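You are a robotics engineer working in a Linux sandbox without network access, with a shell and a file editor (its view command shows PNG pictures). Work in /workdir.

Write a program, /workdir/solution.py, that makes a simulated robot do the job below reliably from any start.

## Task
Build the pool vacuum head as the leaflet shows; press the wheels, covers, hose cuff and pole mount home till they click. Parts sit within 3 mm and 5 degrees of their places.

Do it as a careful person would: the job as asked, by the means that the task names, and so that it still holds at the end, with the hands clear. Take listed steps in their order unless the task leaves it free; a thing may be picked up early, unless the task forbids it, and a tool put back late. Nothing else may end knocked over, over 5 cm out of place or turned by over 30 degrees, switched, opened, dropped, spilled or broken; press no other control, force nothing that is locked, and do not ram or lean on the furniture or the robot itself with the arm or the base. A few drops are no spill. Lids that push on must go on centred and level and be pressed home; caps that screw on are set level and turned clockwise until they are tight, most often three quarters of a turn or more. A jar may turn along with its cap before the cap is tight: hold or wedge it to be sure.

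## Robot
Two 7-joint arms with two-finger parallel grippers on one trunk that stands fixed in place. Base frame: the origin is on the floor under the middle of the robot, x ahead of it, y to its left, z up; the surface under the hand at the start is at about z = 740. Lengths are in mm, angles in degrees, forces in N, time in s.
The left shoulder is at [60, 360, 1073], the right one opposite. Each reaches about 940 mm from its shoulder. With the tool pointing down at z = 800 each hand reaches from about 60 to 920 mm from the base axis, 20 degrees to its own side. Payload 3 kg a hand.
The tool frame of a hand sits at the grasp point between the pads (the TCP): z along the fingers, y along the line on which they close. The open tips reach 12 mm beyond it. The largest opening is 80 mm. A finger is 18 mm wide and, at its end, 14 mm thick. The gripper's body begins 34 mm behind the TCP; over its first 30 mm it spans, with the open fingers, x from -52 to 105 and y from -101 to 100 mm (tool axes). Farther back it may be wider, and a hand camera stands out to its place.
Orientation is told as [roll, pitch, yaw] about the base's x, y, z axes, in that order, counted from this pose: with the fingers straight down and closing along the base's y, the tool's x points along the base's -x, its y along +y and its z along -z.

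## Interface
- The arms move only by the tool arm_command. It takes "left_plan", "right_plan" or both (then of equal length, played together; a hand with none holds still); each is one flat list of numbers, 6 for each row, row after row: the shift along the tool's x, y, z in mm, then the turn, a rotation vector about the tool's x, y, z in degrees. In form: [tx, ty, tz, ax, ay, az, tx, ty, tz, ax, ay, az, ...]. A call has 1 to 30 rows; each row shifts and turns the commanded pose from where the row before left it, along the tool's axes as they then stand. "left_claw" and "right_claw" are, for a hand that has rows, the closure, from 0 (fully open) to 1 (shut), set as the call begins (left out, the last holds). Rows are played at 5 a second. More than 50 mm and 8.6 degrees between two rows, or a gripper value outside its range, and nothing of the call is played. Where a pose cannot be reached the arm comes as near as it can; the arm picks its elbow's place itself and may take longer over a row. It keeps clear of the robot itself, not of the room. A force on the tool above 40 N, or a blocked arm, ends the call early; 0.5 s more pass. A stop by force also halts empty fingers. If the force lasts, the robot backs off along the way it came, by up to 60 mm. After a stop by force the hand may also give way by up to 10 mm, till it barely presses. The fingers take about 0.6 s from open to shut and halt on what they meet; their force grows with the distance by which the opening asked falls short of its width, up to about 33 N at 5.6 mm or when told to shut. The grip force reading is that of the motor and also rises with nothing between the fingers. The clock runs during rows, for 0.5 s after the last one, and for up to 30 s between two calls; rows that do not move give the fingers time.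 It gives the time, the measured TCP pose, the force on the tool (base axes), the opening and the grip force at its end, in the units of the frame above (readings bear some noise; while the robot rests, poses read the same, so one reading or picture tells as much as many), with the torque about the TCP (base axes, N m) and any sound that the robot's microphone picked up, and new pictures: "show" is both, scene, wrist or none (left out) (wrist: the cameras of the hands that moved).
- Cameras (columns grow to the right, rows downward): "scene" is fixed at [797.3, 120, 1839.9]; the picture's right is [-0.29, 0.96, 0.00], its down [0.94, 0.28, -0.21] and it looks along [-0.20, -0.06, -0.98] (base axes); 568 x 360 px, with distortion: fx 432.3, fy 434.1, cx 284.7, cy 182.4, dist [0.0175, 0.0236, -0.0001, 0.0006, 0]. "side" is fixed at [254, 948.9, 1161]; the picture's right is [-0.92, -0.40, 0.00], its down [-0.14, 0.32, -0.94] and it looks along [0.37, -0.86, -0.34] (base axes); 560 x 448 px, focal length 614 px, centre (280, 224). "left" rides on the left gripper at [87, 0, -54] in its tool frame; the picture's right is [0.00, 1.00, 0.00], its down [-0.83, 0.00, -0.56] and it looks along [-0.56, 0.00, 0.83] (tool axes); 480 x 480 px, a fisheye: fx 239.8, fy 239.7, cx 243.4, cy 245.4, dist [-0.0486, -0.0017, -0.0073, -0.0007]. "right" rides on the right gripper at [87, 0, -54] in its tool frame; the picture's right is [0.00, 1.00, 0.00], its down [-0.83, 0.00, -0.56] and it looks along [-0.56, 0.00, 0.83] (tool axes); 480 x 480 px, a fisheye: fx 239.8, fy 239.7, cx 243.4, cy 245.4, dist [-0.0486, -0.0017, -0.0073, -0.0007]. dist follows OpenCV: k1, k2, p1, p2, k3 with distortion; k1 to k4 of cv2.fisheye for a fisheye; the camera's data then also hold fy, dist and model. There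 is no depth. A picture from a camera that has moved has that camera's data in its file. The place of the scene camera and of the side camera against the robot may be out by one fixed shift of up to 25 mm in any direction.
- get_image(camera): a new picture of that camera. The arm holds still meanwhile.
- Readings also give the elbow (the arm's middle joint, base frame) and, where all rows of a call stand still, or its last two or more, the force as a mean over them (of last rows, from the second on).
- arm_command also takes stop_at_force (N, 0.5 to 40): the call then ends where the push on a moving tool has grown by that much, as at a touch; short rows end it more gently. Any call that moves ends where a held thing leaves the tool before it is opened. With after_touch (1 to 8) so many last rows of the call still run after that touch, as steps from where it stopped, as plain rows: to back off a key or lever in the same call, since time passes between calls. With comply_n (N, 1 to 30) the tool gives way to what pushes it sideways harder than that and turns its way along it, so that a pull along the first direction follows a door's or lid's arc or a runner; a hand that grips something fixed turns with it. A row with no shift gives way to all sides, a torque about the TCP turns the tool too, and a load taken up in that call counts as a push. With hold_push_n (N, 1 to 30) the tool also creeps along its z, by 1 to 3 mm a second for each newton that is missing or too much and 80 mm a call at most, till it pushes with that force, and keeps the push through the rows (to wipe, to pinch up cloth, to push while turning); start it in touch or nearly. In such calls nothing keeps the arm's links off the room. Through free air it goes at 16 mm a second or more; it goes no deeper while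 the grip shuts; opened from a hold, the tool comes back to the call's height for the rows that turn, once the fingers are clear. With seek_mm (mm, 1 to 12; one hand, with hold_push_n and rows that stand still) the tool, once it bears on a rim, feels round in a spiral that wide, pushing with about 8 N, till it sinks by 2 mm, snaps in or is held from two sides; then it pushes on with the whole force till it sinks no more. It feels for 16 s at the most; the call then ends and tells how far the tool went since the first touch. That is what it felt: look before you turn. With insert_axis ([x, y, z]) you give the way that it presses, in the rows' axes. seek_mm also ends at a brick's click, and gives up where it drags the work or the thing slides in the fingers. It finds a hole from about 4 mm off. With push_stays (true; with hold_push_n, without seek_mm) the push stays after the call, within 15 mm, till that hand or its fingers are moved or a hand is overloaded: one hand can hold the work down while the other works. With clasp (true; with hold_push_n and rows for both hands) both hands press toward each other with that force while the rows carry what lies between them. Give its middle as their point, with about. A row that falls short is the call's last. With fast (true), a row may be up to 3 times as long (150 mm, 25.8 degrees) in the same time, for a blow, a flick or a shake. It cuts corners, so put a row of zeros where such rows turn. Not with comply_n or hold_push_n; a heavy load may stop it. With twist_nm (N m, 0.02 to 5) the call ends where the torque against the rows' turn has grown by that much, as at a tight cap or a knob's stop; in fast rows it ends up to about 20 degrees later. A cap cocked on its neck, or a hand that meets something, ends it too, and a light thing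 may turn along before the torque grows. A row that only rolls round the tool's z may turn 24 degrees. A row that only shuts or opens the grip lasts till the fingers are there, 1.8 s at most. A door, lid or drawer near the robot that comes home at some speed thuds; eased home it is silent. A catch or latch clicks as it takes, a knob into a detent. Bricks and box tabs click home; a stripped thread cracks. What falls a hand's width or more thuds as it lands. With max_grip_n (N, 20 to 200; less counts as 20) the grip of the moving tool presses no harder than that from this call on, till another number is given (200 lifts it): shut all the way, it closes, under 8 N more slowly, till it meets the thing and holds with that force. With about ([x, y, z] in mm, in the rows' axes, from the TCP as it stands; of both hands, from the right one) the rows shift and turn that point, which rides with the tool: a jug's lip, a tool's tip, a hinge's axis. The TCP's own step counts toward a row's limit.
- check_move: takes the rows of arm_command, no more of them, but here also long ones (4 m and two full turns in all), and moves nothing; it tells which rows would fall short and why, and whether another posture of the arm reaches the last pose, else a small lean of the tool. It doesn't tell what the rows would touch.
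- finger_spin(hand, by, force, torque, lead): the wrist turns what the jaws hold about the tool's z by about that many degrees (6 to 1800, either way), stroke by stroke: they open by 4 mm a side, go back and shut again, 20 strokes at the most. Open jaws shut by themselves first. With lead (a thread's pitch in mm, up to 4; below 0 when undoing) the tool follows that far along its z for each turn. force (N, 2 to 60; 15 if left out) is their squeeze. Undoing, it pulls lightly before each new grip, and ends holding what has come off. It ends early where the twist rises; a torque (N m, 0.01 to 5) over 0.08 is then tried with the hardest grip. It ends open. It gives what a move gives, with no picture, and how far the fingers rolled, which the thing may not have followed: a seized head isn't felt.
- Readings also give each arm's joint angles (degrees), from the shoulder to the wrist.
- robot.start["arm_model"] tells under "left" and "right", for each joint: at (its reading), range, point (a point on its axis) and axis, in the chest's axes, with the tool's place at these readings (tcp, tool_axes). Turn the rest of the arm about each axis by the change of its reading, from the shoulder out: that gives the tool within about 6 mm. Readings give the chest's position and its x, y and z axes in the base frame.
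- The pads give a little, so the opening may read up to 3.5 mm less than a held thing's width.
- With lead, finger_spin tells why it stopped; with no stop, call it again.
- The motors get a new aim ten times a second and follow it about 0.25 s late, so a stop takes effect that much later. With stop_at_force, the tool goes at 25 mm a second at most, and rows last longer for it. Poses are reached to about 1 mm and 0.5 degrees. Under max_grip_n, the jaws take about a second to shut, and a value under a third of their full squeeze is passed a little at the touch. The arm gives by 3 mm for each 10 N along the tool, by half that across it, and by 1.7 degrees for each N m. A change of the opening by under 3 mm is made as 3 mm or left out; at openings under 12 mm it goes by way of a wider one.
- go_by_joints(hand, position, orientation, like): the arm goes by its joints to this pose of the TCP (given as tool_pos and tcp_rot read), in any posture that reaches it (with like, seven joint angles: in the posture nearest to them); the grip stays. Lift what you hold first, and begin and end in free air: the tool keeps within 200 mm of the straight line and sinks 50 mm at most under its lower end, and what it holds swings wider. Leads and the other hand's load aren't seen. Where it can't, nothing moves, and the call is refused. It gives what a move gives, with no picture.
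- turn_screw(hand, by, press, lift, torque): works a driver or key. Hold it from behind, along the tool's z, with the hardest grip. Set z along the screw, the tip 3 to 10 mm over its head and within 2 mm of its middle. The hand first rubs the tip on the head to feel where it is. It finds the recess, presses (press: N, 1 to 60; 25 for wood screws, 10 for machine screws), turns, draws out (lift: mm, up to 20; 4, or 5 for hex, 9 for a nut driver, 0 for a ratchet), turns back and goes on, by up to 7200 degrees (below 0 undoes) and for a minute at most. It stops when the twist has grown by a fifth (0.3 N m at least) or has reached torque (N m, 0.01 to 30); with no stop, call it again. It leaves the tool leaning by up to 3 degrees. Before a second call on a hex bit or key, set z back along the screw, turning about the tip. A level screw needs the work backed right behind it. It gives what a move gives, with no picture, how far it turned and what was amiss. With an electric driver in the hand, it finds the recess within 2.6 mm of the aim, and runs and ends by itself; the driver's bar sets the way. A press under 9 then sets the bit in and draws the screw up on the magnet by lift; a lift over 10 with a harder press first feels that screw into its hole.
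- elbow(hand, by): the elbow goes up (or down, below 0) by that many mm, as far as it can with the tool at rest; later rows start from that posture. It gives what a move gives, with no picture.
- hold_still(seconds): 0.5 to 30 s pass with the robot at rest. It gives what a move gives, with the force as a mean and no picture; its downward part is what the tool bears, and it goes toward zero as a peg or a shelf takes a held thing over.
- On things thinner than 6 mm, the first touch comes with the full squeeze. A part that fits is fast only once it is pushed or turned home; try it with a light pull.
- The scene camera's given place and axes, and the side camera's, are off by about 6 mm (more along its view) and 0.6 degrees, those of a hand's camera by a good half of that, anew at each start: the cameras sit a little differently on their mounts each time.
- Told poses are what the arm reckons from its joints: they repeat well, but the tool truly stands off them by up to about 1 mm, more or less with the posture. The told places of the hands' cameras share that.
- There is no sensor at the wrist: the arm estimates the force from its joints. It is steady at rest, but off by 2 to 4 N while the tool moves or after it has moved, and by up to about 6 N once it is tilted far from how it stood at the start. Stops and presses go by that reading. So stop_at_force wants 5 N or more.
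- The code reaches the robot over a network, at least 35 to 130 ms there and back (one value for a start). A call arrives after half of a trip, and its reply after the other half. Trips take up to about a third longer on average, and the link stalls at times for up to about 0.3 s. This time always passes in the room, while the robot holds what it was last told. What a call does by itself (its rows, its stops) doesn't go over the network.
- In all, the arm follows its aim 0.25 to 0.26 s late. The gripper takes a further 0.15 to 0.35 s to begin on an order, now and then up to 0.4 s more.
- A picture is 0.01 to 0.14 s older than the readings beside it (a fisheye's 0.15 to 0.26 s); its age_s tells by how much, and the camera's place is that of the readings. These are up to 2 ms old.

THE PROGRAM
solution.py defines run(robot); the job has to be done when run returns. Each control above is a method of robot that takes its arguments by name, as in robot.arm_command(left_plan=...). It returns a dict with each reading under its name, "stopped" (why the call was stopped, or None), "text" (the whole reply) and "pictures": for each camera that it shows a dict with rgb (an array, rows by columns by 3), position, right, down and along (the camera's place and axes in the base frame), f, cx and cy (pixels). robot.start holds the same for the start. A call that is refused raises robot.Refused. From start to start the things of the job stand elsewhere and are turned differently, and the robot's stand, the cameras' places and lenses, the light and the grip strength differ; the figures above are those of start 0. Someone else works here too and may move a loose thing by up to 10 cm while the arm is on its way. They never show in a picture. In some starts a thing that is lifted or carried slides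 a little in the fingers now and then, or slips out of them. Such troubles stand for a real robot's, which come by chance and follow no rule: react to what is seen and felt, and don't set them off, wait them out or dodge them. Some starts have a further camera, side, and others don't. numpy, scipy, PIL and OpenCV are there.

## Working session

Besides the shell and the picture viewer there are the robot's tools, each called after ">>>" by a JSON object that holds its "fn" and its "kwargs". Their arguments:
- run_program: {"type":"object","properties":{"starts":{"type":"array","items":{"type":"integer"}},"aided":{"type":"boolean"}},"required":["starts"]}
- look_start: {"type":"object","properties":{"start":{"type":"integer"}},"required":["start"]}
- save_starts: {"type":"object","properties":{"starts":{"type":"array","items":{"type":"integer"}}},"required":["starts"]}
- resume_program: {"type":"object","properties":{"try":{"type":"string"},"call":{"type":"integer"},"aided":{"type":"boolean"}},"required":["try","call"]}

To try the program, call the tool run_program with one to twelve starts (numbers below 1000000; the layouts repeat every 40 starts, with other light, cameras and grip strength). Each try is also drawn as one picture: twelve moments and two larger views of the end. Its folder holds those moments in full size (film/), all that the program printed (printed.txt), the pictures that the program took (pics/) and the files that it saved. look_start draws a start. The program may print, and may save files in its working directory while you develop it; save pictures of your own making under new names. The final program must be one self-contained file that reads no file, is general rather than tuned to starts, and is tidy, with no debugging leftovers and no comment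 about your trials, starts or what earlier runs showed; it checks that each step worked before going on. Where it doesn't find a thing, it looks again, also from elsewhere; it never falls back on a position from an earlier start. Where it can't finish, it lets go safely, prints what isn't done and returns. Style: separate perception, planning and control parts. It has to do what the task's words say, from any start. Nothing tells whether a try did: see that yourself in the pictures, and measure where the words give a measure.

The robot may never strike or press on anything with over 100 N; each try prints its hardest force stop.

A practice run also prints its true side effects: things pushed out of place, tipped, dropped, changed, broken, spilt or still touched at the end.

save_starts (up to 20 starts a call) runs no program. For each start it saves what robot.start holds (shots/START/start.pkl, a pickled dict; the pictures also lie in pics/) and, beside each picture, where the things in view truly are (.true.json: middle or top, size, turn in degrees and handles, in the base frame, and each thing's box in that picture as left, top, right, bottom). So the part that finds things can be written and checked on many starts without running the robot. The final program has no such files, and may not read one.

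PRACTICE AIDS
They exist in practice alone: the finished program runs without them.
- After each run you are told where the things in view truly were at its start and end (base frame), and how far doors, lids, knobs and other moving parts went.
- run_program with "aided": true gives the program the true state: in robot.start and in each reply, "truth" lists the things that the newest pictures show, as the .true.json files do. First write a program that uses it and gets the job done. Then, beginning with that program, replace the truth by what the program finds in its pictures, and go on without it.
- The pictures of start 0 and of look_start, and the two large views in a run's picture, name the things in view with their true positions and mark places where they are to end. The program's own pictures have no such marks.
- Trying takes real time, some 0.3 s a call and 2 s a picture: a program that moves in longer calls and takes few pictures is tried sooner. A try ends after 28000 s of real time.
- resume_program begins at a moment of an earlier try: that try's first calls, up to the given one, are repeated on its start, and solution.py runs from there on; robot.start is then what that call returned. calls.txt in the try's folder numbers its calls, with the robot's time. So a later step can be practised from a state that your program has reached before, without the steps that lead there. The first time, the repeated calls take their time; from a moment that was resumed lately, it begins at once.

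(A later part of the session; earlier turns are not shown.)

```bash
cd /workdir/dev; ls; ls src; python rep2.py 020
```

```text
bench.py
body.pkl
body2.pkl
build.sh
cam.py
cases.pkl
chaos.py
dev_survey.py
ed.py
exp3.py
explib.py
fitdims.py
head.py
head2.py
ins.py
kin0.py
lib.py
mkcases.py
mock.py
models0.py
mont.py
only.py
refine_body.py
rep.sh
rep2.py
replay.py
show.sh
src
summ.py
summ2.py
t.py
t1.py
t2.py
t3.py
t4.py
t5.py
t6.py
tail.py
10_geometry.py
20_models.py
30_camera.py
32_find.py
40_planning.py
50_control.py
60_job.py
===== 020_start113
cx2 ins ! cx2 ins ! cx2 ins ! cx2 ins ! c ins sits c ins sits c ins sits c ins sitsx5 c ins 
#269 DROP cover: R down sitsx4 c ins 
#311 DROP cover: missed gone goneB sitsx4 c ins 
#350 DROP cover: c down sitsx4 c ins 
#391 DROP cover: gone R down goneB sitsx4 c ins heldup ins heldup ins heldup down sitsx4 c ins heldup ins heldup ins heldup down sitsx3 a weight is not in its pocket
===== 020_start114
cx2 ins ! cx2 ins ! cx2 ins ! gone cx2 ins ! c ins sits c ins sits c ins sits c ins sitsx5 c ins 
#281 DROP cover: c down sitsx4 c ins 
#321 DROP cover: c down sitsx4 c ins 
#362 DROP cover: R down sitsx4 c ins heldup ins heldup ins heldup down sitsx4 c ins heldup ins heldup ins heldup down sitsx4 c ins heldup ins heldup ins heldup down sitsx4 notfree sitsx4 c ins heldup down
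===== 020_start20
c ins ! c SLIP cx2 ins ! cx2 ins SLIP cx2 ins SLIP cx2 ins ! cx2 ins ! c ins sits c SLIP c ins sits c SLIP c ins sits c ins sitsx5 c ins 
#348 DROP cover: missedx2 gone R down sitsx4 c ins 
#417 DROP cover: sitsx4 c ins 
#437 DROP cover: R down sitsx4 cx2 ins 
#494 DROP cover: missedx4 notfree c down sitsx4 c ins ! sitsx2 c SLIP sitsx2 cx2 ins ! gone cx2 ins 
#684 DROP hose cuff: cx2 ins 
#714 DROP hose cuff: cx2 ins ! cx2 ins 
#778 DROP pole mount: c ins 
#794 DROP pole mount: R down c SLIP cx2 ins !
===== 020_start39
c ins ! cx2 ins ! cx2 ins ! cx2 ins ! c ins sits c ins sits cx2 ins sits cx2 ins sitsx5 c ins 
#308 DROP cover: c down sitsx4 c ins 
#349 DROP cover: c down sitsx4 c ins 
#391 DROP cover: c down sitsx4 c ins heldup ins heldup ins heldup down sitsx4 c ins heldup ins heldup ins heldup down sitsx4 c ins heldup ins heldup ins heldup down sitsx4 c ins heldup ins heldup down
===== 020_start5
cx2 ins ! cx2 ins ! cx2 ins ! cx2 ins ! c ins sits c ins sits c ins sits c ins sitsx4 a weight is not in its pocket R down c ins sitsx5 c SLIP sitsx4 c ins 
#361 DROP cover: R down sitsx4 cx2 ins 
#419 DROP cover: c down sitsx4 c ins heldup ins heldup ins heldup down sitsx4 c ins heldup ins heldup ins heldup down sitsx4 c ins heldup ins heldup ins heldup down
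===== 020_start7
cx2 ins ! cx2 ins ! cx2 ins ! cx2 ins ! c ins sits c ins sits c ins sits c down c ins sitsx5 c ins 
#302 DROP cover: heldupx6 notfree heldup gone c down sitsx4 c ins 
#416 DROP cover: c down sitsx4 c ins 
#457 DROP cover: c down sitsx4 c ins ! sitsx2 gone sitsx2 c ins 
#532 DROP cover: sitsx2 c ins heldup ins heldup ins heldup down sitsx2 c ins heldup ins heldup ins heldup down sitsx2 c ins heldup ins heldup ins heldup down sitsx2 c ins heldup ins heldup ins heldup down sitsx2 c ins heldup ins heldup ins heldup down sitsx2 c ins heldup down
```

```bash
cd /workdir/dev; cat src/60_job.py
```

```text
# ======================================================================================
# The job
# ======================================================================================

class Job:
    """Builds the vacuum head part by part, planning each step from how things stand."""

    SURVEY = [(350, 120), (530, 120), (730, 120), (730, 420), (530, 450), (350, 450)]
    MOST_STEPS = 30      # for one part
    MOST_SEARCHES = 4    # of the whole bench, for one thing

    def __init__(self, robot):
        self.scene = Scene()
        self.rig = Rig(robot, self.scene)
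        self.headings = itertools.count(0, 137)

    def build(self):
        scene = self.scene
        if self.persist(self.take_stock, lambda: scene.among("loose")[2:], 3):
            for count in range(sum(len(kind.seats) for kind in LEAFLET_ORDER)):
                if not self.persist(self.advance, lambda: len(scene.among("seated")) > count, self.MOST_STEPS):
                    return

    def persist(self, step, done, most):
        """Repeats a step, whatever sets it back, till the aim is reached; tells whether it was."""
        for _ in range(most):
            with noting_setbacks():
                step()
            if done():
                return True
        return False

    def advance(self):
        """Does the next step that brings the leaflet's next part nearer to its seat."""
        if not self.rig.holds:
            return self.take_next()
        (hand, hold), = self.rig.holds.items()
        planner = PartPlanner(self.rig.arms, self.scene, hold.thing)
        hold.tries -= 1
        if hold.tries >= 0 and self.scene.body.state != "lost":
            direct = planner.insertion(hand, hold.grasp)
            handover = planner.handover(hand, hold.grasp) if direct.cost > planner.HANDOVER else Choice()
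            if direct.cost <= min(handover.cost, planner.DETOUR + 10):
                return self.insert(hand, direct)
            if handover.cost <= planner.DETOUR + 10:
                return self.hand_over(hand, handover, planner)
        return self.set_down(hand)

    def finish(self):
        """Lays down what is still held, clears the hands and says what is not done."""
        for hand in list(self.rig.holds):
            self.persist(lambda: self.set_down(hand), lambda: hand not in self.rig.holds, 3)
        for hand in OTHER:
            with noting_setbacks():
                self.rig.park(hand)
        missing = [f"{len(self.scene.free_seats(kind))} x {kind.name}"
                   for kind in LEAFLET_ORDER if self.scene.free_seats(kind)]
        print("Not fitted: " + ", ".join(missing) + "." if missing else "The vacuum head is built.")

    # Looking

    def survey(self):
        """Views of the whole bench from above, for each hand."""
        views = {hand: [] for hand in OTHER}
        for hand in OTHER:
            for x, y in self.SURVEY:
                self.rig.travel(hand, shift(x, y if hand == "left" else -y, TABLE + 310) @ TOOL_DOWN)
                views[hand] += self.rig.look(hand)
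        return views

    def view_of(self, target, height, heading, aside=87, hand=None):
        """A view of a place from above, with the nearer hand unless one is named."""
        hand = hand or ("left" if target[1] > 0 else "right")
        arm, obstacles = self.rig.arms[hand], Obstacles(self.scene.besides())
        tool = next(viewpoints(arm, self.rig.boxes(hand), obstacles, target, height, heading, aside), None)
        if tool is None:
            raise Setback(f"the {hand} hand can't look there")
        self.rig.travel(hand, tool)
        return self.rig.look(hand)[0]

    def take_stock(self):
        """Finds the body and the leaflet, calibrates both cameras on the body, then finds the rest."""
        scene, views = self.scene, self.survey()
        scene.search(views["left"] + views["right"], families=("blue", "paper"))
        if scene.body.state == "lost":
            raise Setback("the body is not in sight")
        for hand in ("right", "left"):
            views[hand] += self.calibrate(hand, views[hand])
            for view in views[hand]:
                view.pose = view.told @ self.rig.mounts[hand]
        views = views["left"] + views["right"]
        scene.body.state = "lost"
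        scene.search(views)
        scene.search(views, thorough=True)

    def calibrate(self, hand, far_views):
        """Finds a camera's mount from close views of the body, in which the body has to lie still."""
        body = self.scene.body
        for _ in range(3):
            views = [self.view_of(body.pose[:3, 3], 150, heading, 37, hand) for heading in (-95, 0, 95)]
            for used in (views + best_views(far_views, body.pose, 2), views):
                mount, misfit = camera_mount(used, body.pose)
                if misfit < 3:
                    self.rig.mounts[hand] = mount
                    return views
            body.state = "lost"
            self.look_for(body)
        raise Setback(f"the {hand} camera's views don't agree")

    def look_for(self, thing):
        """Searches round a lost thing's last place from several sides, then the whole bench."""
        if thing.vain_searches == self.MOST_SEARCHES:
            raise Setback(f"a {thing.kind.name} is gone")
        views = []
        if thing.pose is not None:
            place = np.r_[np.clip(thing.pose[:2, 3], (300, -600), (850, 600)), TABLE]
            for height in (200, 150, 150):
                with suppress(Setback):
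                    views.append(self.view_of(place, height, next(self.headings) % 240 - 120))
                    self.scene.review(views[-1])
                if len(views) > 1:
                    self.scene.search(views, around(place, 200), thorough=True)
                if thing.state != "lost":
                    return
        views += sum(self.survey().values(), [])
        for other in self.scene.among("loose"):
            if other.kind.family == thing.kind.family and not self.scene.lies_on_body(other):
                other.state = "lost"
        self.scene.search(views)
        self.scene.search(views, thorough=True)
        if thing.state == "lost":
            thing.vain_searches += 1
            raise Setback(f"a {thing.kind.name} is nowhere to be seen")

    def inspect_weights(self):
        """The weights merely lie in their pockets, so they are looked at again before they are covered."""
        scene, views = self.scene, []
        doubtful = [thing for thing in scene.among("seated") if thing.kind is WEIGHT]
        while doubtful and len(views) < 4:
            views += [self.view_of(scene.body.pose[:3, 3], 140, next(self.headings) % 90 - side) for side in (0, 90)]
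            if not scene.follow(scene.body, views):
                raise Setback("the body is no longer where it was")
            doubtful = [thing for thing in doubtful
                        if scene.share_seen(thing, views) > 0.8 and not scene.sits(thing, views)]
        for thing in doubtful:
            thing.state = "lost"
        if doubtful:
            raise Setback("a weight is not in its pocket")

    # Steps

    def take_next(self):
        """Picks up the leaflet's next part, once all of its kind are found and the body is ready for it."""
        scene = self.scene
        if scene.body.state == "lost":
            self.look_for(scene.body)
        kind = scene.next_kind()
        for thing in scene.among("lost"):
            if thing.kind is kind and thing.state == "lost":
                with noting_setbacks():
                    self.look_for(thing)
        hiding = kind is COVER and any(scene.lies_on_body(thing) for thing in scene.among("loose") if thing.kind is kind)
        if kind is COVER and not hiding:
            self.inspect_weights()
        thing, choice = self.choose_part(kind)
        self.pick(thing, choice)
        if hiding:  # it is laid aside, so that the weights can be seen first
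            self.rig.holds[choice.hand].tries = 0

    def choose_part(self, kind):
        """The part of a kind to take next, and how; one that has fallen on the body goes first."""
        scene = self.scene
        plans = {thing: PartPlanner(self.rig.arms, scene, thing).pick(thing.pose)
                 for thing in scene.among("loose") if thing.kind is kind}
        thing = min(plans, key=lambda one: plans[one].cost - 100 * scene.lies_on_body(one), default=None)
        if thing is None or plans[thing].cost == np.inf:
            for thing in plans:
                thing.state = "lost"
            raise Setback(f"no {kind.name} can be taken")
        return thing, plans[thing]

    def pick(self, thing, choice):
        """Comes down on a part, correcting the aim from two pictures on the way, grips and lifts it."""
        rig, scene, kind, planned = self.rig, self.scene, thing.kind, thing.pose
        hand, grasp, tool, views = choice.hand, choice.grasp, choice.tool, []
        thing.state = "lost"  # till it is seen again, since it may be moved meanwhile
        with rig.approach(hand, gate_of(tool), tool):
            rig.set_jaws(hand, grasp.gap)
            for distance in (30, 0):
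                views += rig.look(hand)
                if not (scene.follow(thing, views[-1:]) and scene.follow(thing, views, 2.0)):
                    scene.search(views[-1:], around(thing.pose[:3, 3], 150))
                    raise Setback(f"the {kind.name} is no longer where it was")
                scene.review(views[-1], but=thing)
                tool = kind.nearest_twin(thing.pose, planned) @ inv(planned) @ choice.tool
                if PartPlanner(rig.arms, scene, thing).take_cost(hand, tool, grasp, -1.0) == np.inf:
                    raise Setback(f"the way to the {kind.name} is not free")
                rig.reach(hand, backed(tool, distance), pace=15 if distance else 3, touch=7)
            self.close_on(hand, thing, thing.pose, grasp)
        rig.reach(hand, raised(rig.tool(hand), GATE), touch=20)

    def close_on(self, hand, thing, pose, grasp):
        """Shuts the fingers on a part seen at this pose; if they don't find its width, they open again."""
        rig = self.rig
        rig.set_jaws(hand, 0)
        if not (0.5 * grasp.width if grasp.rough else grasp.width - 4.2) < rig.gap(hand) < grasp.width + 3:
            rig.set_jaws(hand, grasp.gap)
            raise Setback(f"the fingers missed the {thing.kind.name}")
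        rig.holds[hand] = Hold.taken(thing, pose, rig.tool(hand), grasp, rig.gap(hand))
        thing.state = "held"

    def hand_over(self, giver, choice, planner):
        """Passes the part to the other hand in the air, which takes it by other faces."""
        rig, taker = self.rig, choice.hand
        hold, grasp = rig.holds[giver], Grasp(choice.tool, choice.grasp.width)
        place = planner.meeting_place(giver, hold.grasp, grasp)
        if place is None:
            hold.tries = 0
            raise Setback("there is no room for a handover")
        rig.travel(giver, place @ hold.grasp.pose)
        with rig.approach(taker, backed(place @ grasp.pose, GATE), place @ grasp.pose):
            rig.set_jaws(taker, grasp.gap)
            rig.see_hold(giver, rig.look(giver))
            if room_between(hold.grasp, grasp) < 1:
                raise Setback(f"the {hold.thing.kind.name} has slid in the fingers")
            rig.reach(taker, backed(hold.thing.pose @ grasp.pose, 28), touch=7)
            seen = fit_edges(hold.thing.kind.mesh, hold.thing.pose, rig.look(giver, taker), [2.0] * 6, 10)
            pose = hold.thing.kind.nearest_twin(seen.pose, hold.thing.pose)
            rig.reach(taker, pose @ grasp.pose, pace=4, touch=7)
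            self.close_on(taker, hold.thing, pose, grasp)
            rig.release(giver)
            rig.reach(giver, backed(rig.tool(giver), GATE))

    def set_down(self, hand):
        """Lays the held part on bare table. How it comes to rest there has to be seen anew."""
        rig, thing = self.rig, self.rig.holds[hand].thing
        choice = PartPlanner(rig.arms, self.scene, thing).set_down(hand, rig.holds[hand].grasp)
        if choice.cost == np.inf:
            raise Setback(f"there is no room to lay the {thing.kind.name} down")
        rig.travel(hand, raised(choice.tool, GATE), choice.tool)
        self.scene.review(rig.look(hand)[0])
        if PartPlanner(rig.arms, self.scene, thing).crowding(choice.tool @ inv(choice.grasp.pose)):
            raise Setback("something lies in the way")
        rig.glide(hand, raised(choice.tool, 12), touch=7)
        rig.glide(hand, raised(choice.tool, -12), pace=1.5, touch=6)
        rig.release(hand)
        thing.state = "lost"
        rig.reach(hand, gate_of(rig.tool(hand)))

    def insert(self, hand, choice):
        """Brings the part over its seat, works it in, lets go and checks it."""
        rig, thing = self.rig, self.rig.holds[hand].thing
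        with rig.approach(hand, raised(choice.tool, GATE), choice.tool):
            insertion = Insertion(rig, hand, choice.seat)
            insertion.line_up()
            if not (insertion.lean_in() if thing.kind.snug_corner else insertion.feel_in()):
                raise Setback(f"the {thing.kind.name} would not go in")
        rig.release(hand)
        thing.state, thing.seat = "seated", choice.seat
        self.check_seated(hand, thing, insertion.clicked)

    def check_seated(self, hand, thing, clicked):
        """Lifts the open hand off a part. It has to be there, and if it didn't click, be seen to lie deep."""
        rig, scene = self.rig, self.scene
        views = [] if clicked else rig.look(hand)
        rig.reach(hand, raised(rig.tool(hand), GATE))
        views += rig.look(hand)
        scene.follow(scene.body, views[-1:], 4.0)
        if scene.is_missing(thing, views[-1]) if clicked else not scene.sits(thing, views):
            thing.state = "lost"
            raise Setback(f"the {thing.kind.name} is not in its seat")


def run(robot):
    job = Job(robot)
    job.build()
    job.finish()
```

```bash
cd /workdir/dev; cat src/50_control.py
```

```text
# ======================================================================================
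# Control
# ======================================================================================

class Setback(Exception):
    """A step did not go as planned. The job goes on from how things stand."""


@contextmanager
def noting_setbacks():
    try:
        yield
    except Setback as setback:
        print(f"Setback: {setback}.")


class Rig:
    """The robot's readings and moves, and what its hands hold."""

    STILL = [0.0] * 6

    def __init__(self, robot, scene):
        self.robot, self.scene, self.readings = robot, scene, robot.start
        self.arms = {hand: Arm(robot.start["arm_model"][hand], robot.start["chest position"]) for hand in OTHER}
        self.mounts = {hand: np.eye(4) for hand in OTHER}
        self.aims = {hand: self.tool(hand) for hand in OTHER}  # the commanded poses, from which rows count
        self.holds = {}
        self.clicks = 0

    def tool(self, hand):
        pose = shift(*self.readings[f"{hand}_tool_pos"])
        pose[:3, :3] = Rotation.from_euler("xyz", self.readings[f"{hand}_tcp_rot"], degrees=True).as_matrix()
        return pose @ TOOL_DOWN

    def posture(self, hand):
        return np.array(self.readings[f"{hand}_joint angles"], float)

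    def gap(self, hand):
        return self.readings[f"{hand}_finger_gap"]

    def boxes(self, hand):
        hold = self.holds.get(hand)
        return load_boxes(hold.thing.kind, hold.grasp.pose, self.gap(hand)) if hold else hand_boxes(self.gap(hand))

    def call(self, control, **arguments):
        """Runs a control, keeps track of the held parts and returns whether it ran to its end."""
        try:
            self.readings = control(**arguments)
        except self.robot.Refused:
            return False
        self.clicks += sum(line.startswith("heard") and ("snap" in line or "click" in line)
                           for line in self.readings["text"].splitlines())
        for hand, hold in list(self.holds.items()):
            hold.thing.pose = self.tool(hand) @ inv(hold.grasp.pose)
            if self.gap(hand) < hold.grasp.width - 6:  # the fingers have it by something else, if at all
                hold.tries = 0
            if self.gap(hand) < 1:
                del self.holds[hand]
                self.aims[hand] = self.tool(hand)
                hold.thing.state, hold.thing.pose[2, 3] = "lost", TABLE + 10
                raise Setback(f"the {hold.thing.kind.name} slipped out of the fingers")
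        return not self.readings["stopped"]

    def glide(self, hand, goal, pace=25.0, touch=12.0):
        """Moves in a straight line, pace mm a row, and returns False if it meets something."""
        start = self.aims[hand] if max(gap_between(self.aims[hand], self.tool(hand))) < 8 else self.tool(hand)
        way, spin = np.split(pose_step(inv(start) @ goal), 2)
        count = int(max(np.linalg.norm(way) / pace, np.linalg.norm(spin) / 4)) + 1
        rows = [np.r_[apply(turn(spin, -i / count), way), spin] / count for i in range(count)]
        arrived = all(self.call(self.robot.arm_command, stop_at_force=touch,
                                **{f"{hand}_plan": np.concatenate(rows[i:i + 30]).tolist()})
                      for i in range(0, count, 30))
        share = 1.0 if arrived else (inv(start) @ self.tool(hand))[:3, 3] @ way / (way @ way + 1e-9)
        self.aims[hand] = start @ shift(*share * way) @ turn(spin, np.clip(share, 0, 1))
        return arrived

    def reach(self, hand, goal, **options):
        """A glide that has to arrive."""
        for _ in range(2):
            self.glide(hand, goal, **options)
            if max(gap_between(self.tool(hand), goal)) < 2.5:
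                return
        raise Setback(f"the {hand} hand was held up on its way")

    @contextmanager
    def approach(self, hand, gate, tool):
        """Takes a hand to the gate of a tool pose, for the steps within.

        If they are set back, the hand returns to the gate and the pose is noted as a failure.
        """
        self.arms[hand].failures.append(tool)
        self.travel(hand, gate, tool)
        try:
            yield
        except Setback:
            self.glide(hand, gate, touch=20)
            raise
        self.arms[hand].failures.pop()

    def set_jaws(self, hand, gap):
        """Opens or shuts the fingers and waits till they stand still."""
        for _ in range(3):
            before = self.gap(hand)
            self.call(self.robot.arm_command, **{f"{hand}_plan": self.STILL * 3, f"{hand}_claw": 1 - gap / 80})
            gripping = gap == 0 and self.readings[f"{hand}_grasp_force"] > 15 and abs(self.gap(hand) - before) < 0.5
            if abs(self.gap(hand) - gap) < 3 or gripping:
                return

    def release(self, hand):
        self.set_jaws(hand, self.holds.pop(hand).grasp.gap)

    def look(self, *hands):
        """Views of these hands' cameras."""
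        self.call(self.robot.arm_command, show="wrist", **{f"{hand}_plan": self.STILL for hand in hands})
        return [View(self.readings["pictures"][hand], self.mounts[hand],
                     [(own_hand_mesh(self.gap(hand)), self.tool(hand)),
                      (boxes_mesh(hand_boxes(self.gap(OTHER[hand]))), self.tool(OTHER[hand]))])
                for hand in hands]

    def see_hold(self, hand, views, height=None):
        """Measures how the part sits in the hand; a grasp that can't be made out is given up."""
        hold = self.holds[hand]
        if not hold.see(self.tool(hand), views, height):
            hold.tries = 0
            raise Setback(f"the {hold.thing.kind.name} can't be made out in the fingers")

    def travel(self, hand, goal, toward=None):
        """Takes a hand through free air to a pose, in a posture from which it can go on toward another."""
        arm = self.arms[hand]
        like = None if toward is None else arm.posture(toward)[0]
        posture = arm.posture(goal, like)[0]
        if posture is None:
            raise Setback(f"the {hand} hand can't reach there")
        if OTHER[hand] not in self.holds:
            self.park(OTHER[hand])
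        self.travel_to_posture(hand, posture)

    def park(self, hand):
        if np.abs(self.posture(hand) - self.arms[hand].parked).max() > 8:
            self.travel_to_posture(hand, self.arms[hand].parked)

    def travel_to_posture(self, hand, goal):
        arm, other = self.arms[hand], OTHER[hand]
        obstacles = Obstacles(self.scene.besides())
        for _ in range(3):
            if obstacles.distance(self.tool(hand), self.boxes(hand), BERTH) < 0.7 * BERTH:
                self.glide(hand, raised(self.tool(hand), 35))
        for _ in range(3):
            planner = PathPlanner(arm, self.boxes(hand), obstacles,
                                  self.arms[other], self.posture(other), self.boxes(other))
            start = self.posture(hand)
            for path in itertools.islice(planner.paths(start, goal), 6):
                if all(self.go_by_joints(hand, posture) for posture in path):
                    return
                if np.abs(self.posture(hand) - start).max() > 1:
                    break
            else:
                break
        raise Setback(f"the {hand} arm found no free way")

    def go_by_joints(self, hand, posture):
        tool = self.arms[hand].forward(posture)[0][0]
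        with warnings.catch_warnings(action="ignore"):
            angles = Rotation.from_matrix((tool @ TOOL_DOWN)[:3, :3]).as_euler("xyz", degrees=True)
        self.call(self.robot.go_by_joints, hand=hand, position=tool[:3, 3].tolist(),
                  orientation=angles.tolist(), like=posture.tolist())
        arrived = max(gap_between(self.tool(hand), tool)) < 5
        self.aims[hand] = tool if arrived else self.tool(hand)
        return arrived


class Insertion:
    """The last stretch of a held part's way into its seat, by sight and by touch."""

    OFFSETS = [(0, 0), (0, 0), (1, 1), (-1, -1), (1, -1), (-1, 1)]   # of the tries, from where the seat is seen

    def __init__(self, rig, hand, seat):
        self.rig, self.hand, self.scene, self.hold = rig, hand, rig.scene, rig.holds[hand]
        self.kind, self.clicks = self.hold.thing.kind, rig.clicks
        self.place = self.kind.seats[seat]

    @property
    def seat(self):
        return self.scene.body.pose @ self.place

    @property
    def clicked(self):
        return self.rig.clicks > self.clicks

    @property
    def height(self):
        """How far the part is above its seat."""
        return self.hold.thing.pose[2, 3] - self.seat[2, 3]

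    def tool_for(self, pose):
        """The tool's pose that puts the part where it would be at home if its seat were moved to this pose."""
        home = self.kind.nearest_twin(self.seat, self.hold.thing.pose) @ self.hold.grasp.pose
        return pose @ inv(self.seat) @ home

    def see(self, height=None):
        """Measures the part in the hand and the body under it in one picture."""
        view, = self.rig.look(self.hand)
        self.rig.see_hold(self.hand, [view], height)
        stayed = self.scene.follow(self.scene.body, [view], 4.0)
        self.scene.review(view, but=self.scene.body)
        if not stayed:
            raise Setback("the body is no longer where it was")

    def line_up(self):
        """Comes down to just above the seat's rim, correcting the aim from two pictures."""
        for above in (7, 2.5):
            self.see()
            planner = PartPlanner(self.rig.arms, self.scene, self.hold.thing)
            if planner.seat_cost(self.hand, self.tool_for(self.seat), self.hold.grasp, -0.5) == np.inf:
                raise Setback(f"the {self.kind.name} can't be brought to its seat as it is")
            self.rig.reach(self.hand, self.tool_for(raised(self.seat, self.kind.rims[0] + above)), pace=12, touch=7)

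    def feel_in(self):
        """Lowers the part gently. Where it catches, it is lifted, seen anew and tried a little to one side."""
        rig, hand = self.rig, self.hand
        for attempt, offset in enumerate(self.OFFSETS):
            if attempt:
                rim = min(self.kind.rims, key=lambda rim: abs(rim - self.height))
                error = self.height - rim
                rig.glide(hand, raised(rig.aims[hand], max(-error, 0) + 3.5), pace=3)
                self.see(self.hold.thing.pose[2, 3] - error if abs(error) < 3.5 else None)
                rig.glide(hand, self.tool_for(self.seat @ shift(*offset, self.height)), pace=1.5, touch=6)
            rig.glide(hand, self.tool_for(self.seat @ shift(*offset, -3)), pace=1.0, touch=6)
            if self.press_home():
                return True
        self.hold.tries = 0
        return False

    def lean_in(self):
        """Dips one corner past the rim, slides it against both walls there, then rights the part."""
        rig, hand, rim = self.rig, self.hand, self.kind.rims[-1]
        play, lead = 1.5 + rim / 9, rim / 3

        def leaning(sides, play, height):
            return self.tool_for(corner_first(self.kind, self.seat, sides, play, height))

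        sides = min(itertools.product((1, -1), repeat=2),
                    key=lambda sides: rig.arms[hand].posture(leaning(sides, play, rim))[1])
        rig.reach(hand, leaning(sides, play, rim + 2.5), pace=4, touch=7)
        rig.glide(hand, leaning(sides, play, rim - 3 * lead), pace=1.0, touch=6)
        height = (rig.tool(hand) - leaning(sides, 0, 0))[2, 3]
        if height > rim - lead / 4:
            return False
        rig.glide(hand, leaning(sides, -2, max(height + 0.3, rim - lead)), pace=1.0)
        if rig.glide(hand, leaning(sides, -1.5, rim - 2 * lead), pace=1.0):
            rig.glide(hand, self.tool_for(raised(self.seat, rim - 2 * lead)), pace=2.0)
        return self.press_home()

    def press_home(self):
        """Presses a part that has entered its seat, harder each time, till it clicks; tells if it is home."""
        if self.kind.clicks and self.height < 0.6 * self.kind.rims[-1]:
            for force in (22, 31, 35):
                if not self.clicked:
                    self.rig.glide(self.hand, raised(self.rig.aims[self.hand], -self.height - 22), pace=1.0, touch=force)
        return self.clicked or self.height < (1.0 if self.kind.clicks else 2.0)
```

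```bash
cd /workdir/dev; cat src/20_models.py; cat chaos.py; cat tail.py
```

```text
# ======================================================================================
# Models of the things and of the hand
# ======================================================================================

TABLE = 740.0
BENCH = (150.0, 1040.0, -730.0, 730.0)  # where things are looked for: x from, to, y from, to
PLATE = 13.0                            # the top of the body's plate, above the table
FORKS = [(x, y) for x in (-122.0, 122.0) for y in (-46.0, 46.0)]
POCKETS = [(x, y) for x in (-68.0, 68.0) for y in (-33.7, 33.7)]
PORT, SOCKET = (0.0, -26.0), (0.0, 44.0)
CAMERA_X = 87.0                         # a hand's camera, from the tool's axis
OTHER = {"left": "right", "right": "left"}


@dataclass(eq=False)
class Grasp:
    """The tool's pose in a part's frame, and the part's width between the pads."""
    pose: np.ndarray
    width: float
    cost: float = 0.0
    rough: bool = False   # the pads don't square the part, so it can only be laid down again

    @property
    def gap(self):
        """How far the jaws are open on their way to the part."""
        return min(80.0, self.width + (7.0 if self.rough else 12.0))


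@dataclass(eq=False)
class Kind:
    """A kind of thing: its looks, how it lies and is held, and where it goes on the body."""
    name: str
    colour: str
    mesh: Mesh
    turns: list                                  # the turns that leave it as it is
    ups: list                                    # its directions that point up at rest, the usual first
    grasps: list = field(default_factory=list)
    seats: list = field(default_factory=list)    # its places in the body's frame
    rims: tuple = ()                             # how far above its seat it can catch, highest first
    clicks: bool = False
    snug_corner: tuple = None                    # of a foot that fits too closely to go in straight
    hollow: bool = False                         # the foot goes over its seat's wall, not inside it

    @property
    def family(self):
        """Kinds of one family can't be told apart safely by colour alone."""
        return "plain" if self.colour in ("white", "grey", "black") else self.colour

    @property
    def is_round(self):
        return len(self.turns) > 4

    def resting(self, up):
        """Its pose on a floor at z = 0 with this direction pointing up."""
        pose = swing(up, Z)
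        return raised(pose, -apply(pose, self.mesh.corners)[:, 2].min())

    def nearest_twin(self, pose, model):
        """Of the poses that look the same as this one, the one most like the model."""
        twin = max((pose @ one for one in self.turns), key=lambda p: (p * model)[:3, :3].sum())
        if self.is_round:
            twin[:3, :3] = swing(model[:3, 2], twin[:3, 2])[:3, :3] @ model[:3, :3]
        return twin


@dataclass(eq=False)
class Thing:
    """One thing. It is loose, held, seated, or lost; a lost one keeps the pose it had last."""
    kind: Kind
    pose: np.ndarray = None
    state: str = "lost"
    seat: int = None
    vain_searches: int = 0


def grasps(point, approach, closing, width, cost=0.0, pitches=(0,)):
    """Grasps both ways round and pitched about the closing line, all with the tips equally deep."""
    straight = frame(point, np.cross(closing, approach), approach)
    found = []
    for flip, pitch in itertools.product((0, 180), pitches):
        tips = 12 * np.cos(np.radians(pitch)) + 9 * abs(np.sin(np.radians(pitch)))
        pose = backed(straight @ turn(Z, flip), tips - 12) @ turn(Y, pitch)
        found.append(Grasp(pose, width, cost + (pitch / 20) ** 2))
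    return found


def body_mesh():
    stacks = [capped(rectangle(150.2, 80.2, 8.3, 16), rectangle(150.2, 80.2, PLATE, 16))]
    slot = np.array([rectangle(8.3, 22.2, PLATE + 0.01), rectangle(8.2, 22.1, PLATE + 0.01),
                     rectangle(8.2, 22.1, PLATE - 0.2)])
    prong = np.array([[4.3, PLATE, 0], [13, PLATE, 0], [8.9, 30, 0], [6.1, 30, 0], [4.3, 26.3, 0]])
    for place in FORKS:
        stacks.append(apply(shift(*place), slot))
        for side in (-10.9, 10.9):
            cheek = shift(*place) @ shift(x=side)
            stacks.append(apply(cheek, block(2.6, 4.5, PLATE, 18.9)))
            stacks += [apply(cheek @ frame((0, 0, 0), way * Y, way * X),
                             capped(prong - 2.6 * Z, prong + 2.6 * Z)) for way in (1, -1)]
    for x, y in POCKETS:
        stacks.append(apply(shift(x, y), fence((10, 31.1), (12.6, 33.7), PLATE, 18.85)[2:]))
        if y > 0:
            stacks.append(apply(shift(x), fence((12, 67), (12.6, 67.5), PLATE, 18.85)[:4]))
    ring = [(20.3, PLATE), (20.2, PLATE), (20.2, 24.8), (16.7, 24.8), (16.7, PLATE)]
    stacks.append(apply(shift(*PORT), lathe(ring)))
    stacks.append(apply(shift(*SOCKET), fence((20.45, 13.6), (23.1, 16.25), PLATE, 21.9)))
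    return Mesh(*stacks)


def holder_mesh():
    cheek = capped(rectangle(2.5, 15, 6), rectangle(2.5, 10, 37))
    return Mesh(block(58, 64, 0, 6), *[apply(shift(x, y), cheek)
                                       for x in (-41, -19, 19, 41) for y in (-34, 34)])


def leaflet_mesh():
    section = np.array([[-98, 0, 0], [96.5, 0, 0], [54, 265, 0]])
    return Mesh(apply(frame((0, 0, 0), Y, X), capped(section - 210 * Z, section + 210 * Z)))


def wheel_mesh():
    half = [(21.5, 6.0), (20.5, 6.9), (16.9, 6.9), (16.9, 3.4), (3.1, 3.4), (3.1, 14.3), (0, 14.3)]
    return Mesh(lathe([(r, -z) for r, z in half[::-1]] + half))


def cover_mesh():
    hollow = [rectangle(0, 0, 7.7), rectangle(13.9, 68.6, 7.7), rectangle(13.9, 68.6, -10.2)]
    shell = [rectangle(16.4, 71.2, -10.2), rectangle(16.3, 71.1, 9.4), rectangle(15.5, 70.3, 10.2)]
    return Mesh(np.array(hollow + shell + [rectangle(0, 0, 10.2)]))


def cuff_mesh():
    return Mesh(lathe([(13.9, -12), (13.9, -29.6), (14.6, -29.6), (16.05, -28), (16.05, -17),
                       (21.6, -17), (21.6, -11.5), (19.2, -11.5), (18.1, 29.3), (15.5, 29.3),
                       (15.5, -12)]))


def pole_mount_mesh():
    ears = [apply(shift(x), block(2, 8.1, -37.7, -15)) for x in (-15.7, 15.7)]
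    tube = lathe([(12.3, -37.7), (12.3, -10.4), (13.8, -10.4), (13.75, 49.6), (11, 49.6), (11, 20)])
    return Mesh(bevelled_block(19.8, 12.95, -50, -37.7, 0.65), tube, *ears)


SAME = [np.eye(4)]
HALF_TURN = [np.eye(4), turn(Z, 180)]
ROUND = [turn(Z, angle) for angle in range(0, 360, 15)]
PITCHES = (0, -15, 15, -30, 30)

BODY = Kind("body", "blue", body_mesh(), SAME, [Z])
HOLDER = Kind("wheel holder", "brown", holder_mesh(), HALF_TURN, [Z])
LEAFLET = Kind("leaflet", "paper", leaflet_mesh(), SAME, [Z])
WHEEL = Kind(
    "wheel", "white", wheel_mesh(), ROUND + [one @ turn(X, 180) for one in ROUND],
    ups=[Z, unit([0.41, 0, 1]), X],
    grasps=(grasps((0, 0, 3.5), -Z, Y, 43, pitches=PITCHES) + grasps((22, 0, 0), -X, Z, 13.5)
            + grasps((4, 0, 0), -X, Y, 43, cost=4)),
    seats=[frame((x, y, 22.6), -Z, X) for x, y in FORKS], rims=(28.0, 10.4), clicks=True)
WEIGHT = Kind(
    "weight", "grey", Mesh(bevelled_block(8.9, 30.05, -8.2, 8.2, 1.1)),
    HALF_TURN + [turn(X, 180), turn(Y, 180)], ups=[Z, X],
    grasps=(grasps((0, 0, 11.5), -Z, X, 18, pitches=PITCHES)
            + grasps((0, 0, 7), -Z, X, 18, cost=0.5, pitches=PITCHES)
            + grasps((6, 0, 0), -X, Z, 16, cost=1, pitches=PITCHES)
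            + grasps((6, 0, 0), -X, Y, 60, cost=1, pitches=PITCHES)
            + grasps((0, 0, 7), -Z, Y, 60, cost=3, pitches=PITCHES)),
    seats=[shift(x, y, PLATE + 8.1) for x, y in POCKETS], rims=(5.9,))
COVER = Kind(
    "cover", "yellow", cover_mesh(), HALF_TURN, ups=[Z, -Z, X],
    grasps=(grasps((0, 0, 8), -Z, X, 33, pitches=PITCHES)
            + grasps((0, 45, 8), -Z, X, 33, cost=3, pitches=PITCHES)
            + grasps((0, 30, -6), Z, X, 33, cost=1, pitches=PITCHES)
            + grasps((2, 62, 0), -X, Z, 20.5, cost=2, pitches=PITCHES)),
    seats=[shift(x, 0, PLATE + 10.2) for x, y in POCKETS if y > 0], rims=(16.3, 5.9), clicks=True,
    snug_corner=(13.9, 68.6, -10.2), hollow=True)
CUFF = Kind(
    "hose cuff", "white", cuff_mesh(), ROUND, ups=[unit([1, 0, -0.07]), Z, -Z],
    grasps=(grasps((0, 0, 24), -Z, Y, 37, pitches=(0, -15, 15))
            + grasps((0, 0, -1.5), -X, Y, 38, pitches=PITCHES)
            + grasps((0, 0, 23), -X, Y, 36.5, cost=1, pitches=PITCHES)
            + grasps((0, 0, -30.5), Z, Y, 32, cost=2)
            + grasps((12, 0, 0), -X, Z, 59, cost=4)),
    seats=[shift(*PORT, 41.8)], rims=(12.6,), clicks=True)
POLE_MOUNT = Kind(
    "pole mount", "black", pole_mount_mesh(), HALF_TURN, ups=[unit([0, 1, 0.015]), X, Z],
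    grasps=(grasps((0, 0, 45), -Z, X, 27.5, pitches=(0, -15, 15))
            + [one for roll in range(0, 180, 15) for z, cost in ((2, 0), (40, 1.5))
               for one in grasps((0, 0, z), apply(turn(Z, roll), -Y), apply(turn(Z, roll), X), 27.5,
                                 cost + (roll > 0), PITCHES if roll % 90 == 0 else (0,))]),
    seats=[shift(*SOCKET, PLATE + 50)], rims=(8.9,), clicks=True, snug_corner=(19.8, 12.95, -50))
LEAFLET_ORDER = [WHEEL, WEIGHT, COVER, CUFF, POLE_MOUNT]
KINDS = [BODY, LEAFLET, HOLDER] + LEAFLET_ORDER


def hand_boxes(gap, shut=None):
    """The hand as boxes in the tool's frame, each as its lowest and its highest corner.

    With shut, the fingers' boxes take in their way from the one opening to the other.
    """
    inner, outer = (gap if shut is None else shut) / 2, gap / 2
    boxes = [[(-21, -104, -62), (21, 104, -34)], [(-32, -104, -102), (32, 104, -62)],
             [(-52, -17, -77), (0, 17, -41)], [(-47, -47, -260), (47, 47, -102)],
             [(-70, -75, -145), (0, 75, -106)], [(25, -6, -96), (80, 6, -66)],
             [(72, -18, -79), (108, 18, -54)], [(84, -18, -54), (103, 18, -43)]]
    for half, thick, back, front in ((9, 14.5, 2, 12), (9.5, 20, -8, 2), (10.5, 27, -34, -8)):
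        boxes += [[(-half, inner, back), (half, outer + thick, front)],
                  [(-half, -outer - thick, back), (half, -inner, front)]]
    return np.array(boxes, float)


def boxes_mesh(boxes):
    return Mesh(*[block(*(high - low)[:2] / 2, low[2], high[2]) + (low + high) / 2 * [1, 1, 0]
                  for low, high in boxes])


@lru_cache(maxsize=None)
def hand_outline(gap):
    """Points along all the edges of the hand's boxes."""
    mesh = boxes_mesh(hand_boxes(gap))
    return np.concatenate([np.linspace(a, b, int(np.linalg.norm(b - a) / 7) + 2)
                           for a, b in zip(mesh.start, mesh.end)])


def own_hand_mesh(gap):
    """What a hand's camera has of its own hand in sight, a little oversize."""
    boxes = hand_boxes(gap)[[0, 1, -6, -5, -4, -3, -2, -1]]
    return boxes_mesh(boxes + [[-1, 0, 0], [1, 0, 1]])

# ---- development stress test: lets parts fall on purpose ----
_insert = Job.insert
_drops = {}
_MOST = {'wheel': 0, 'weight': 0, 'cover': 2, 'hose cuff': 2, 'pole mount': 2}
def _chaos_insert(s, hand, choice):
    rng = _T.setdefault('rng', np.random.default_rng(int(abs(s.scene.body.pose[0, 3]) * 1000)))
    thing = s.rig.holds[hand].thing
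    if _drops.get(thing, 0) < _MOST[thing.kind.name]:
        _drops[thing] = _drops.get(thing, 0) + 1
        at = choice.tool[:3, 3] + [*rng.normal(0, 22, 2), GATE + rng.uniform(0, 30)]
        tool = turn(np.r_[rng.normal(0, 8, 2), rng.normal(0, 20)]) @ choice.tool; tool[:3, 3] = at
        s.rig.travel(hand, tool); s.rig.holds.pop(hand); s.rig.set_jaws(hand, min(80, choice.grasp.width + 25))
        thing.state, thing.pose[2, 3] = 'lost', TABLE + 10
        raise Setback('CHAOS drop of ' + thing.kind.name)
    return _insert(s, hand, choice)
Job.insert = _chaos_insert


# ---- development trace (not part of the final program) ----
import pickle, time, traceback
_run = run
_T = {'f': None, 'clock': 0, 'n': 0}
def _p(*a):
    print(f"{_T['clock']:6.1f} #{_T['n']:<3}", *a, file=_T['f'], flush=True)
def _r(v, n=1): return ' '.join(f'{x:.{n}f}' for x in np.ravel(v))
def _e(kind, pose):
    tr = _T.get('truth') or []; tr = tr['things'] if isinstance(tr, dict) else tr
    c = [t for t in tr if t['name'] == {'weight': 'ballast weight', 'cover': 'weight cover'}.get(kind.name, kind.name)]
    if not c or not kind.seats: return ''
    t = min(c, key=lambda t: np.linalg.norm(pose[:3, 3] - t['centre']))
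    return f" err {_r(pose[:3, 3] - t['centre'], 0)} tilt {t.get('tilt')}"
class _Tap:
    def __init__(s, robot):
        s._r = robot; s.start = robot.start; s.Refused = robot.Refused; s.log = open('log.pkl', 'wb')
        pickle.dump(('start', {}, {k: v for k, v in robot.start.items() if k != 'pictures'}), s.log)
    def __getattr__(s, name):
        def f(**k):
            job = _T['job']; state = dict(things=[(t.kind.name, t.state, None if t.pose is None else t.pose.copy(), t.seat) for t in job.scene.things], mounts=dict(job.rig.mounts), holds={h: (o.grasp.pose, o.anchor) for h, o in job.rig.holds.items()})
            try: r = getattr(s._r, name)(**k)
            except s.Refused as e:
                _p('REFUSED', name, str(e)[:200]); pickle.dump((name, k, str(e)), s.log); raise
            _T['n'] += 1; _T['clock'] = r['clock']
            c = dict(r); c['pictures'] = {h: dict(p, rgb=cv2.imencode('.png', p['rgb'])[1]) for h, p in r['pictures'].items()}
            pickle.dump((name, k, c, state), s.log); s.log.flush()
            if r.get('truth'): _T['truth'] = r['truth']
            extra = [l for l in r['text'].split('\n') if not l.startswith(('left', 'right', 'chest', 'clock', 'stopped', 'picture'))]
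            if r['stopped'] and 'as was asked' not in r['stopped']: extra.append(r['stopped'])
            if extra: _p('   text', name, extra)
            return r
        return f
def _wrap(cls, name, before=None, after=None):
    old = getattr(cls, name) if cls else globals()[name]
    def f(*a, **k):
        b = before(*a, **k) if before else None
        r = old(*a, **k)
        if after: after(r, b, *a, **k)
        return r
    setattr(cls, name, f) if cls else globals().__setitem__(name, f)
def _trace():
    _wrap(Job, '__init__', lambda s, r: _T.__setitem__('job', s))
    _wrap(Job, 'pick', lambda s, t, c: _p('PICK', t.kind.name, c.hand, f'cost {c.cost:.1f}'))
    _wrap(Job, 'insert', lambda s, h, c: _p('INSERT', h, 'seat', c.seat, f'cost {c.cost:.1f} lean {lean_of(c.tool):.0f}'))
    _wrap(Job, 'hand_over', lambda s, h, c, p: _p('HANDOVER', h, f'cost {c.cost:.1f}'))
    _wrap(Job, 'set_down', lambda s, h: _p('SETDOWN', h))
    _wrap(Job, 'look_for', lambda s, t: _p('LOOKFOR', t.kind.name))
    _wrap(Job, 'close_on', None, lambda r, b, s, h, t, P, g: _p('   closed', h, _r(s.rig.tool(h)[:3, 3]), 'ROUGH' * g.rough, f'w {g.width:.0f} lean {lean_of(s.rig.tool(h)):.0f} gap', s.rig.gap(h), 'off', _r(pose_step(inv(g.pose) @ s.rig.holds[h].anchor))))
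    _wrap(Setback, '__init__', lambda s, m: _p('SETBACK', m))
    _wrap(None, 'camera_mount', None, lambda r, b, v, p: _p('   mount', len(v), _r(pose_step(r[0]), 2), f'misfit {r[1]:.1f}'))
    _wrap(None, 'find', None, lambda r, b, k, v, kn, a, t: _p('   find', k[0].name, len(k), 'thorough' * t, [f'{o.kind.name} {_r(o.pose[:3, 3], 0)} up {_r(o.pose[2, :3])} q{o.quality:.2f}{_e(o.kind, o.pose)}' for o in r]))
    _wrap(None, 'sight_lying', None, lambda r, *a: _T.__setitem__('q', r.quality))
    _wrap(Scene, 'follow', lambda s, t, *a: t.pose, lambda r, b, s, t, v, *a: _p('   follow', t.kind.name, len(v), r, f"q{_T['q']:.2f}", _r(t.pose[:3, 3]), 'd', _r((t.pose - b)[:3, 3]), f'{gap_between(b, t.pose)[1]:.1f}deg', _e(t.kind, t.pose)))
    _wrap(None, 'fit_edges', None, lambda r, *a: _T.setdefault('s', []).append(r.support))
    _wrap(Hold, 'see', lambda s, *a: (_T.__setitem__('s', []), s.anchor)[1], lambda r, b, s, *a: _p('   hold', r, _r(pose_step(inv(b) @ s.grasp.pose)), 'SLID' * (b is not s.anchor), 'sup', _r(_T['s'][::2], 2)))
    _wrap(None, 'sight', None, lambda r, *a: _T.__setitem__('sight', r))
    _wrap(Scene, 'sits', None, lambda r, b, s, t, v: _p('   sits', r, f"q{_T['sight'].quality:.2f}", _r(pose_step(inv(s.body.pose @ t.kind.seats[t.seat]) @ _T['sight'].pose))))
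    _wrap(None, 'colour_match', None, lambda r, *a: _T.__setitem__('cm', r))
    _wrap(Scene, 'is_missing', None, lambda r, b, s, t, v: (r or t.state == 'seated') and _p('   missing', t.kind.name, t.state, r, _r(_T['cm'], 2)))
    def glided(r, b, s, h, g, **k):
        if not r or k.get('pace', 25) < 2.5:
            hold = s.holds.get(h); hs = ''
            if hold: hs = 'part in body ' + _r((inv(s.scene.body.pose) @ hold.thing.pose)[:3, 3])
            _p('   glide', h, 'ran' if r else 'STOP', k, 'to goal', _r((g - s.tool(h))[:3, 3]), hs)
    _wrap(Rig, 'glide', None, glided)
def run(robot):
    global print
    _T['f'] = open('trace.txt', 'w'); _pr = print; print = lambda *a, **k: None if str(a[0]).startswith('Setback') else _pr(*a, **k); _trace(); t = time.process_time()
    try: _run(_Tap(robot))
    except Exception: _p(traceback.format_exc()); raise
    finally: _p('END cpu', round(time.process_time() - t))
```

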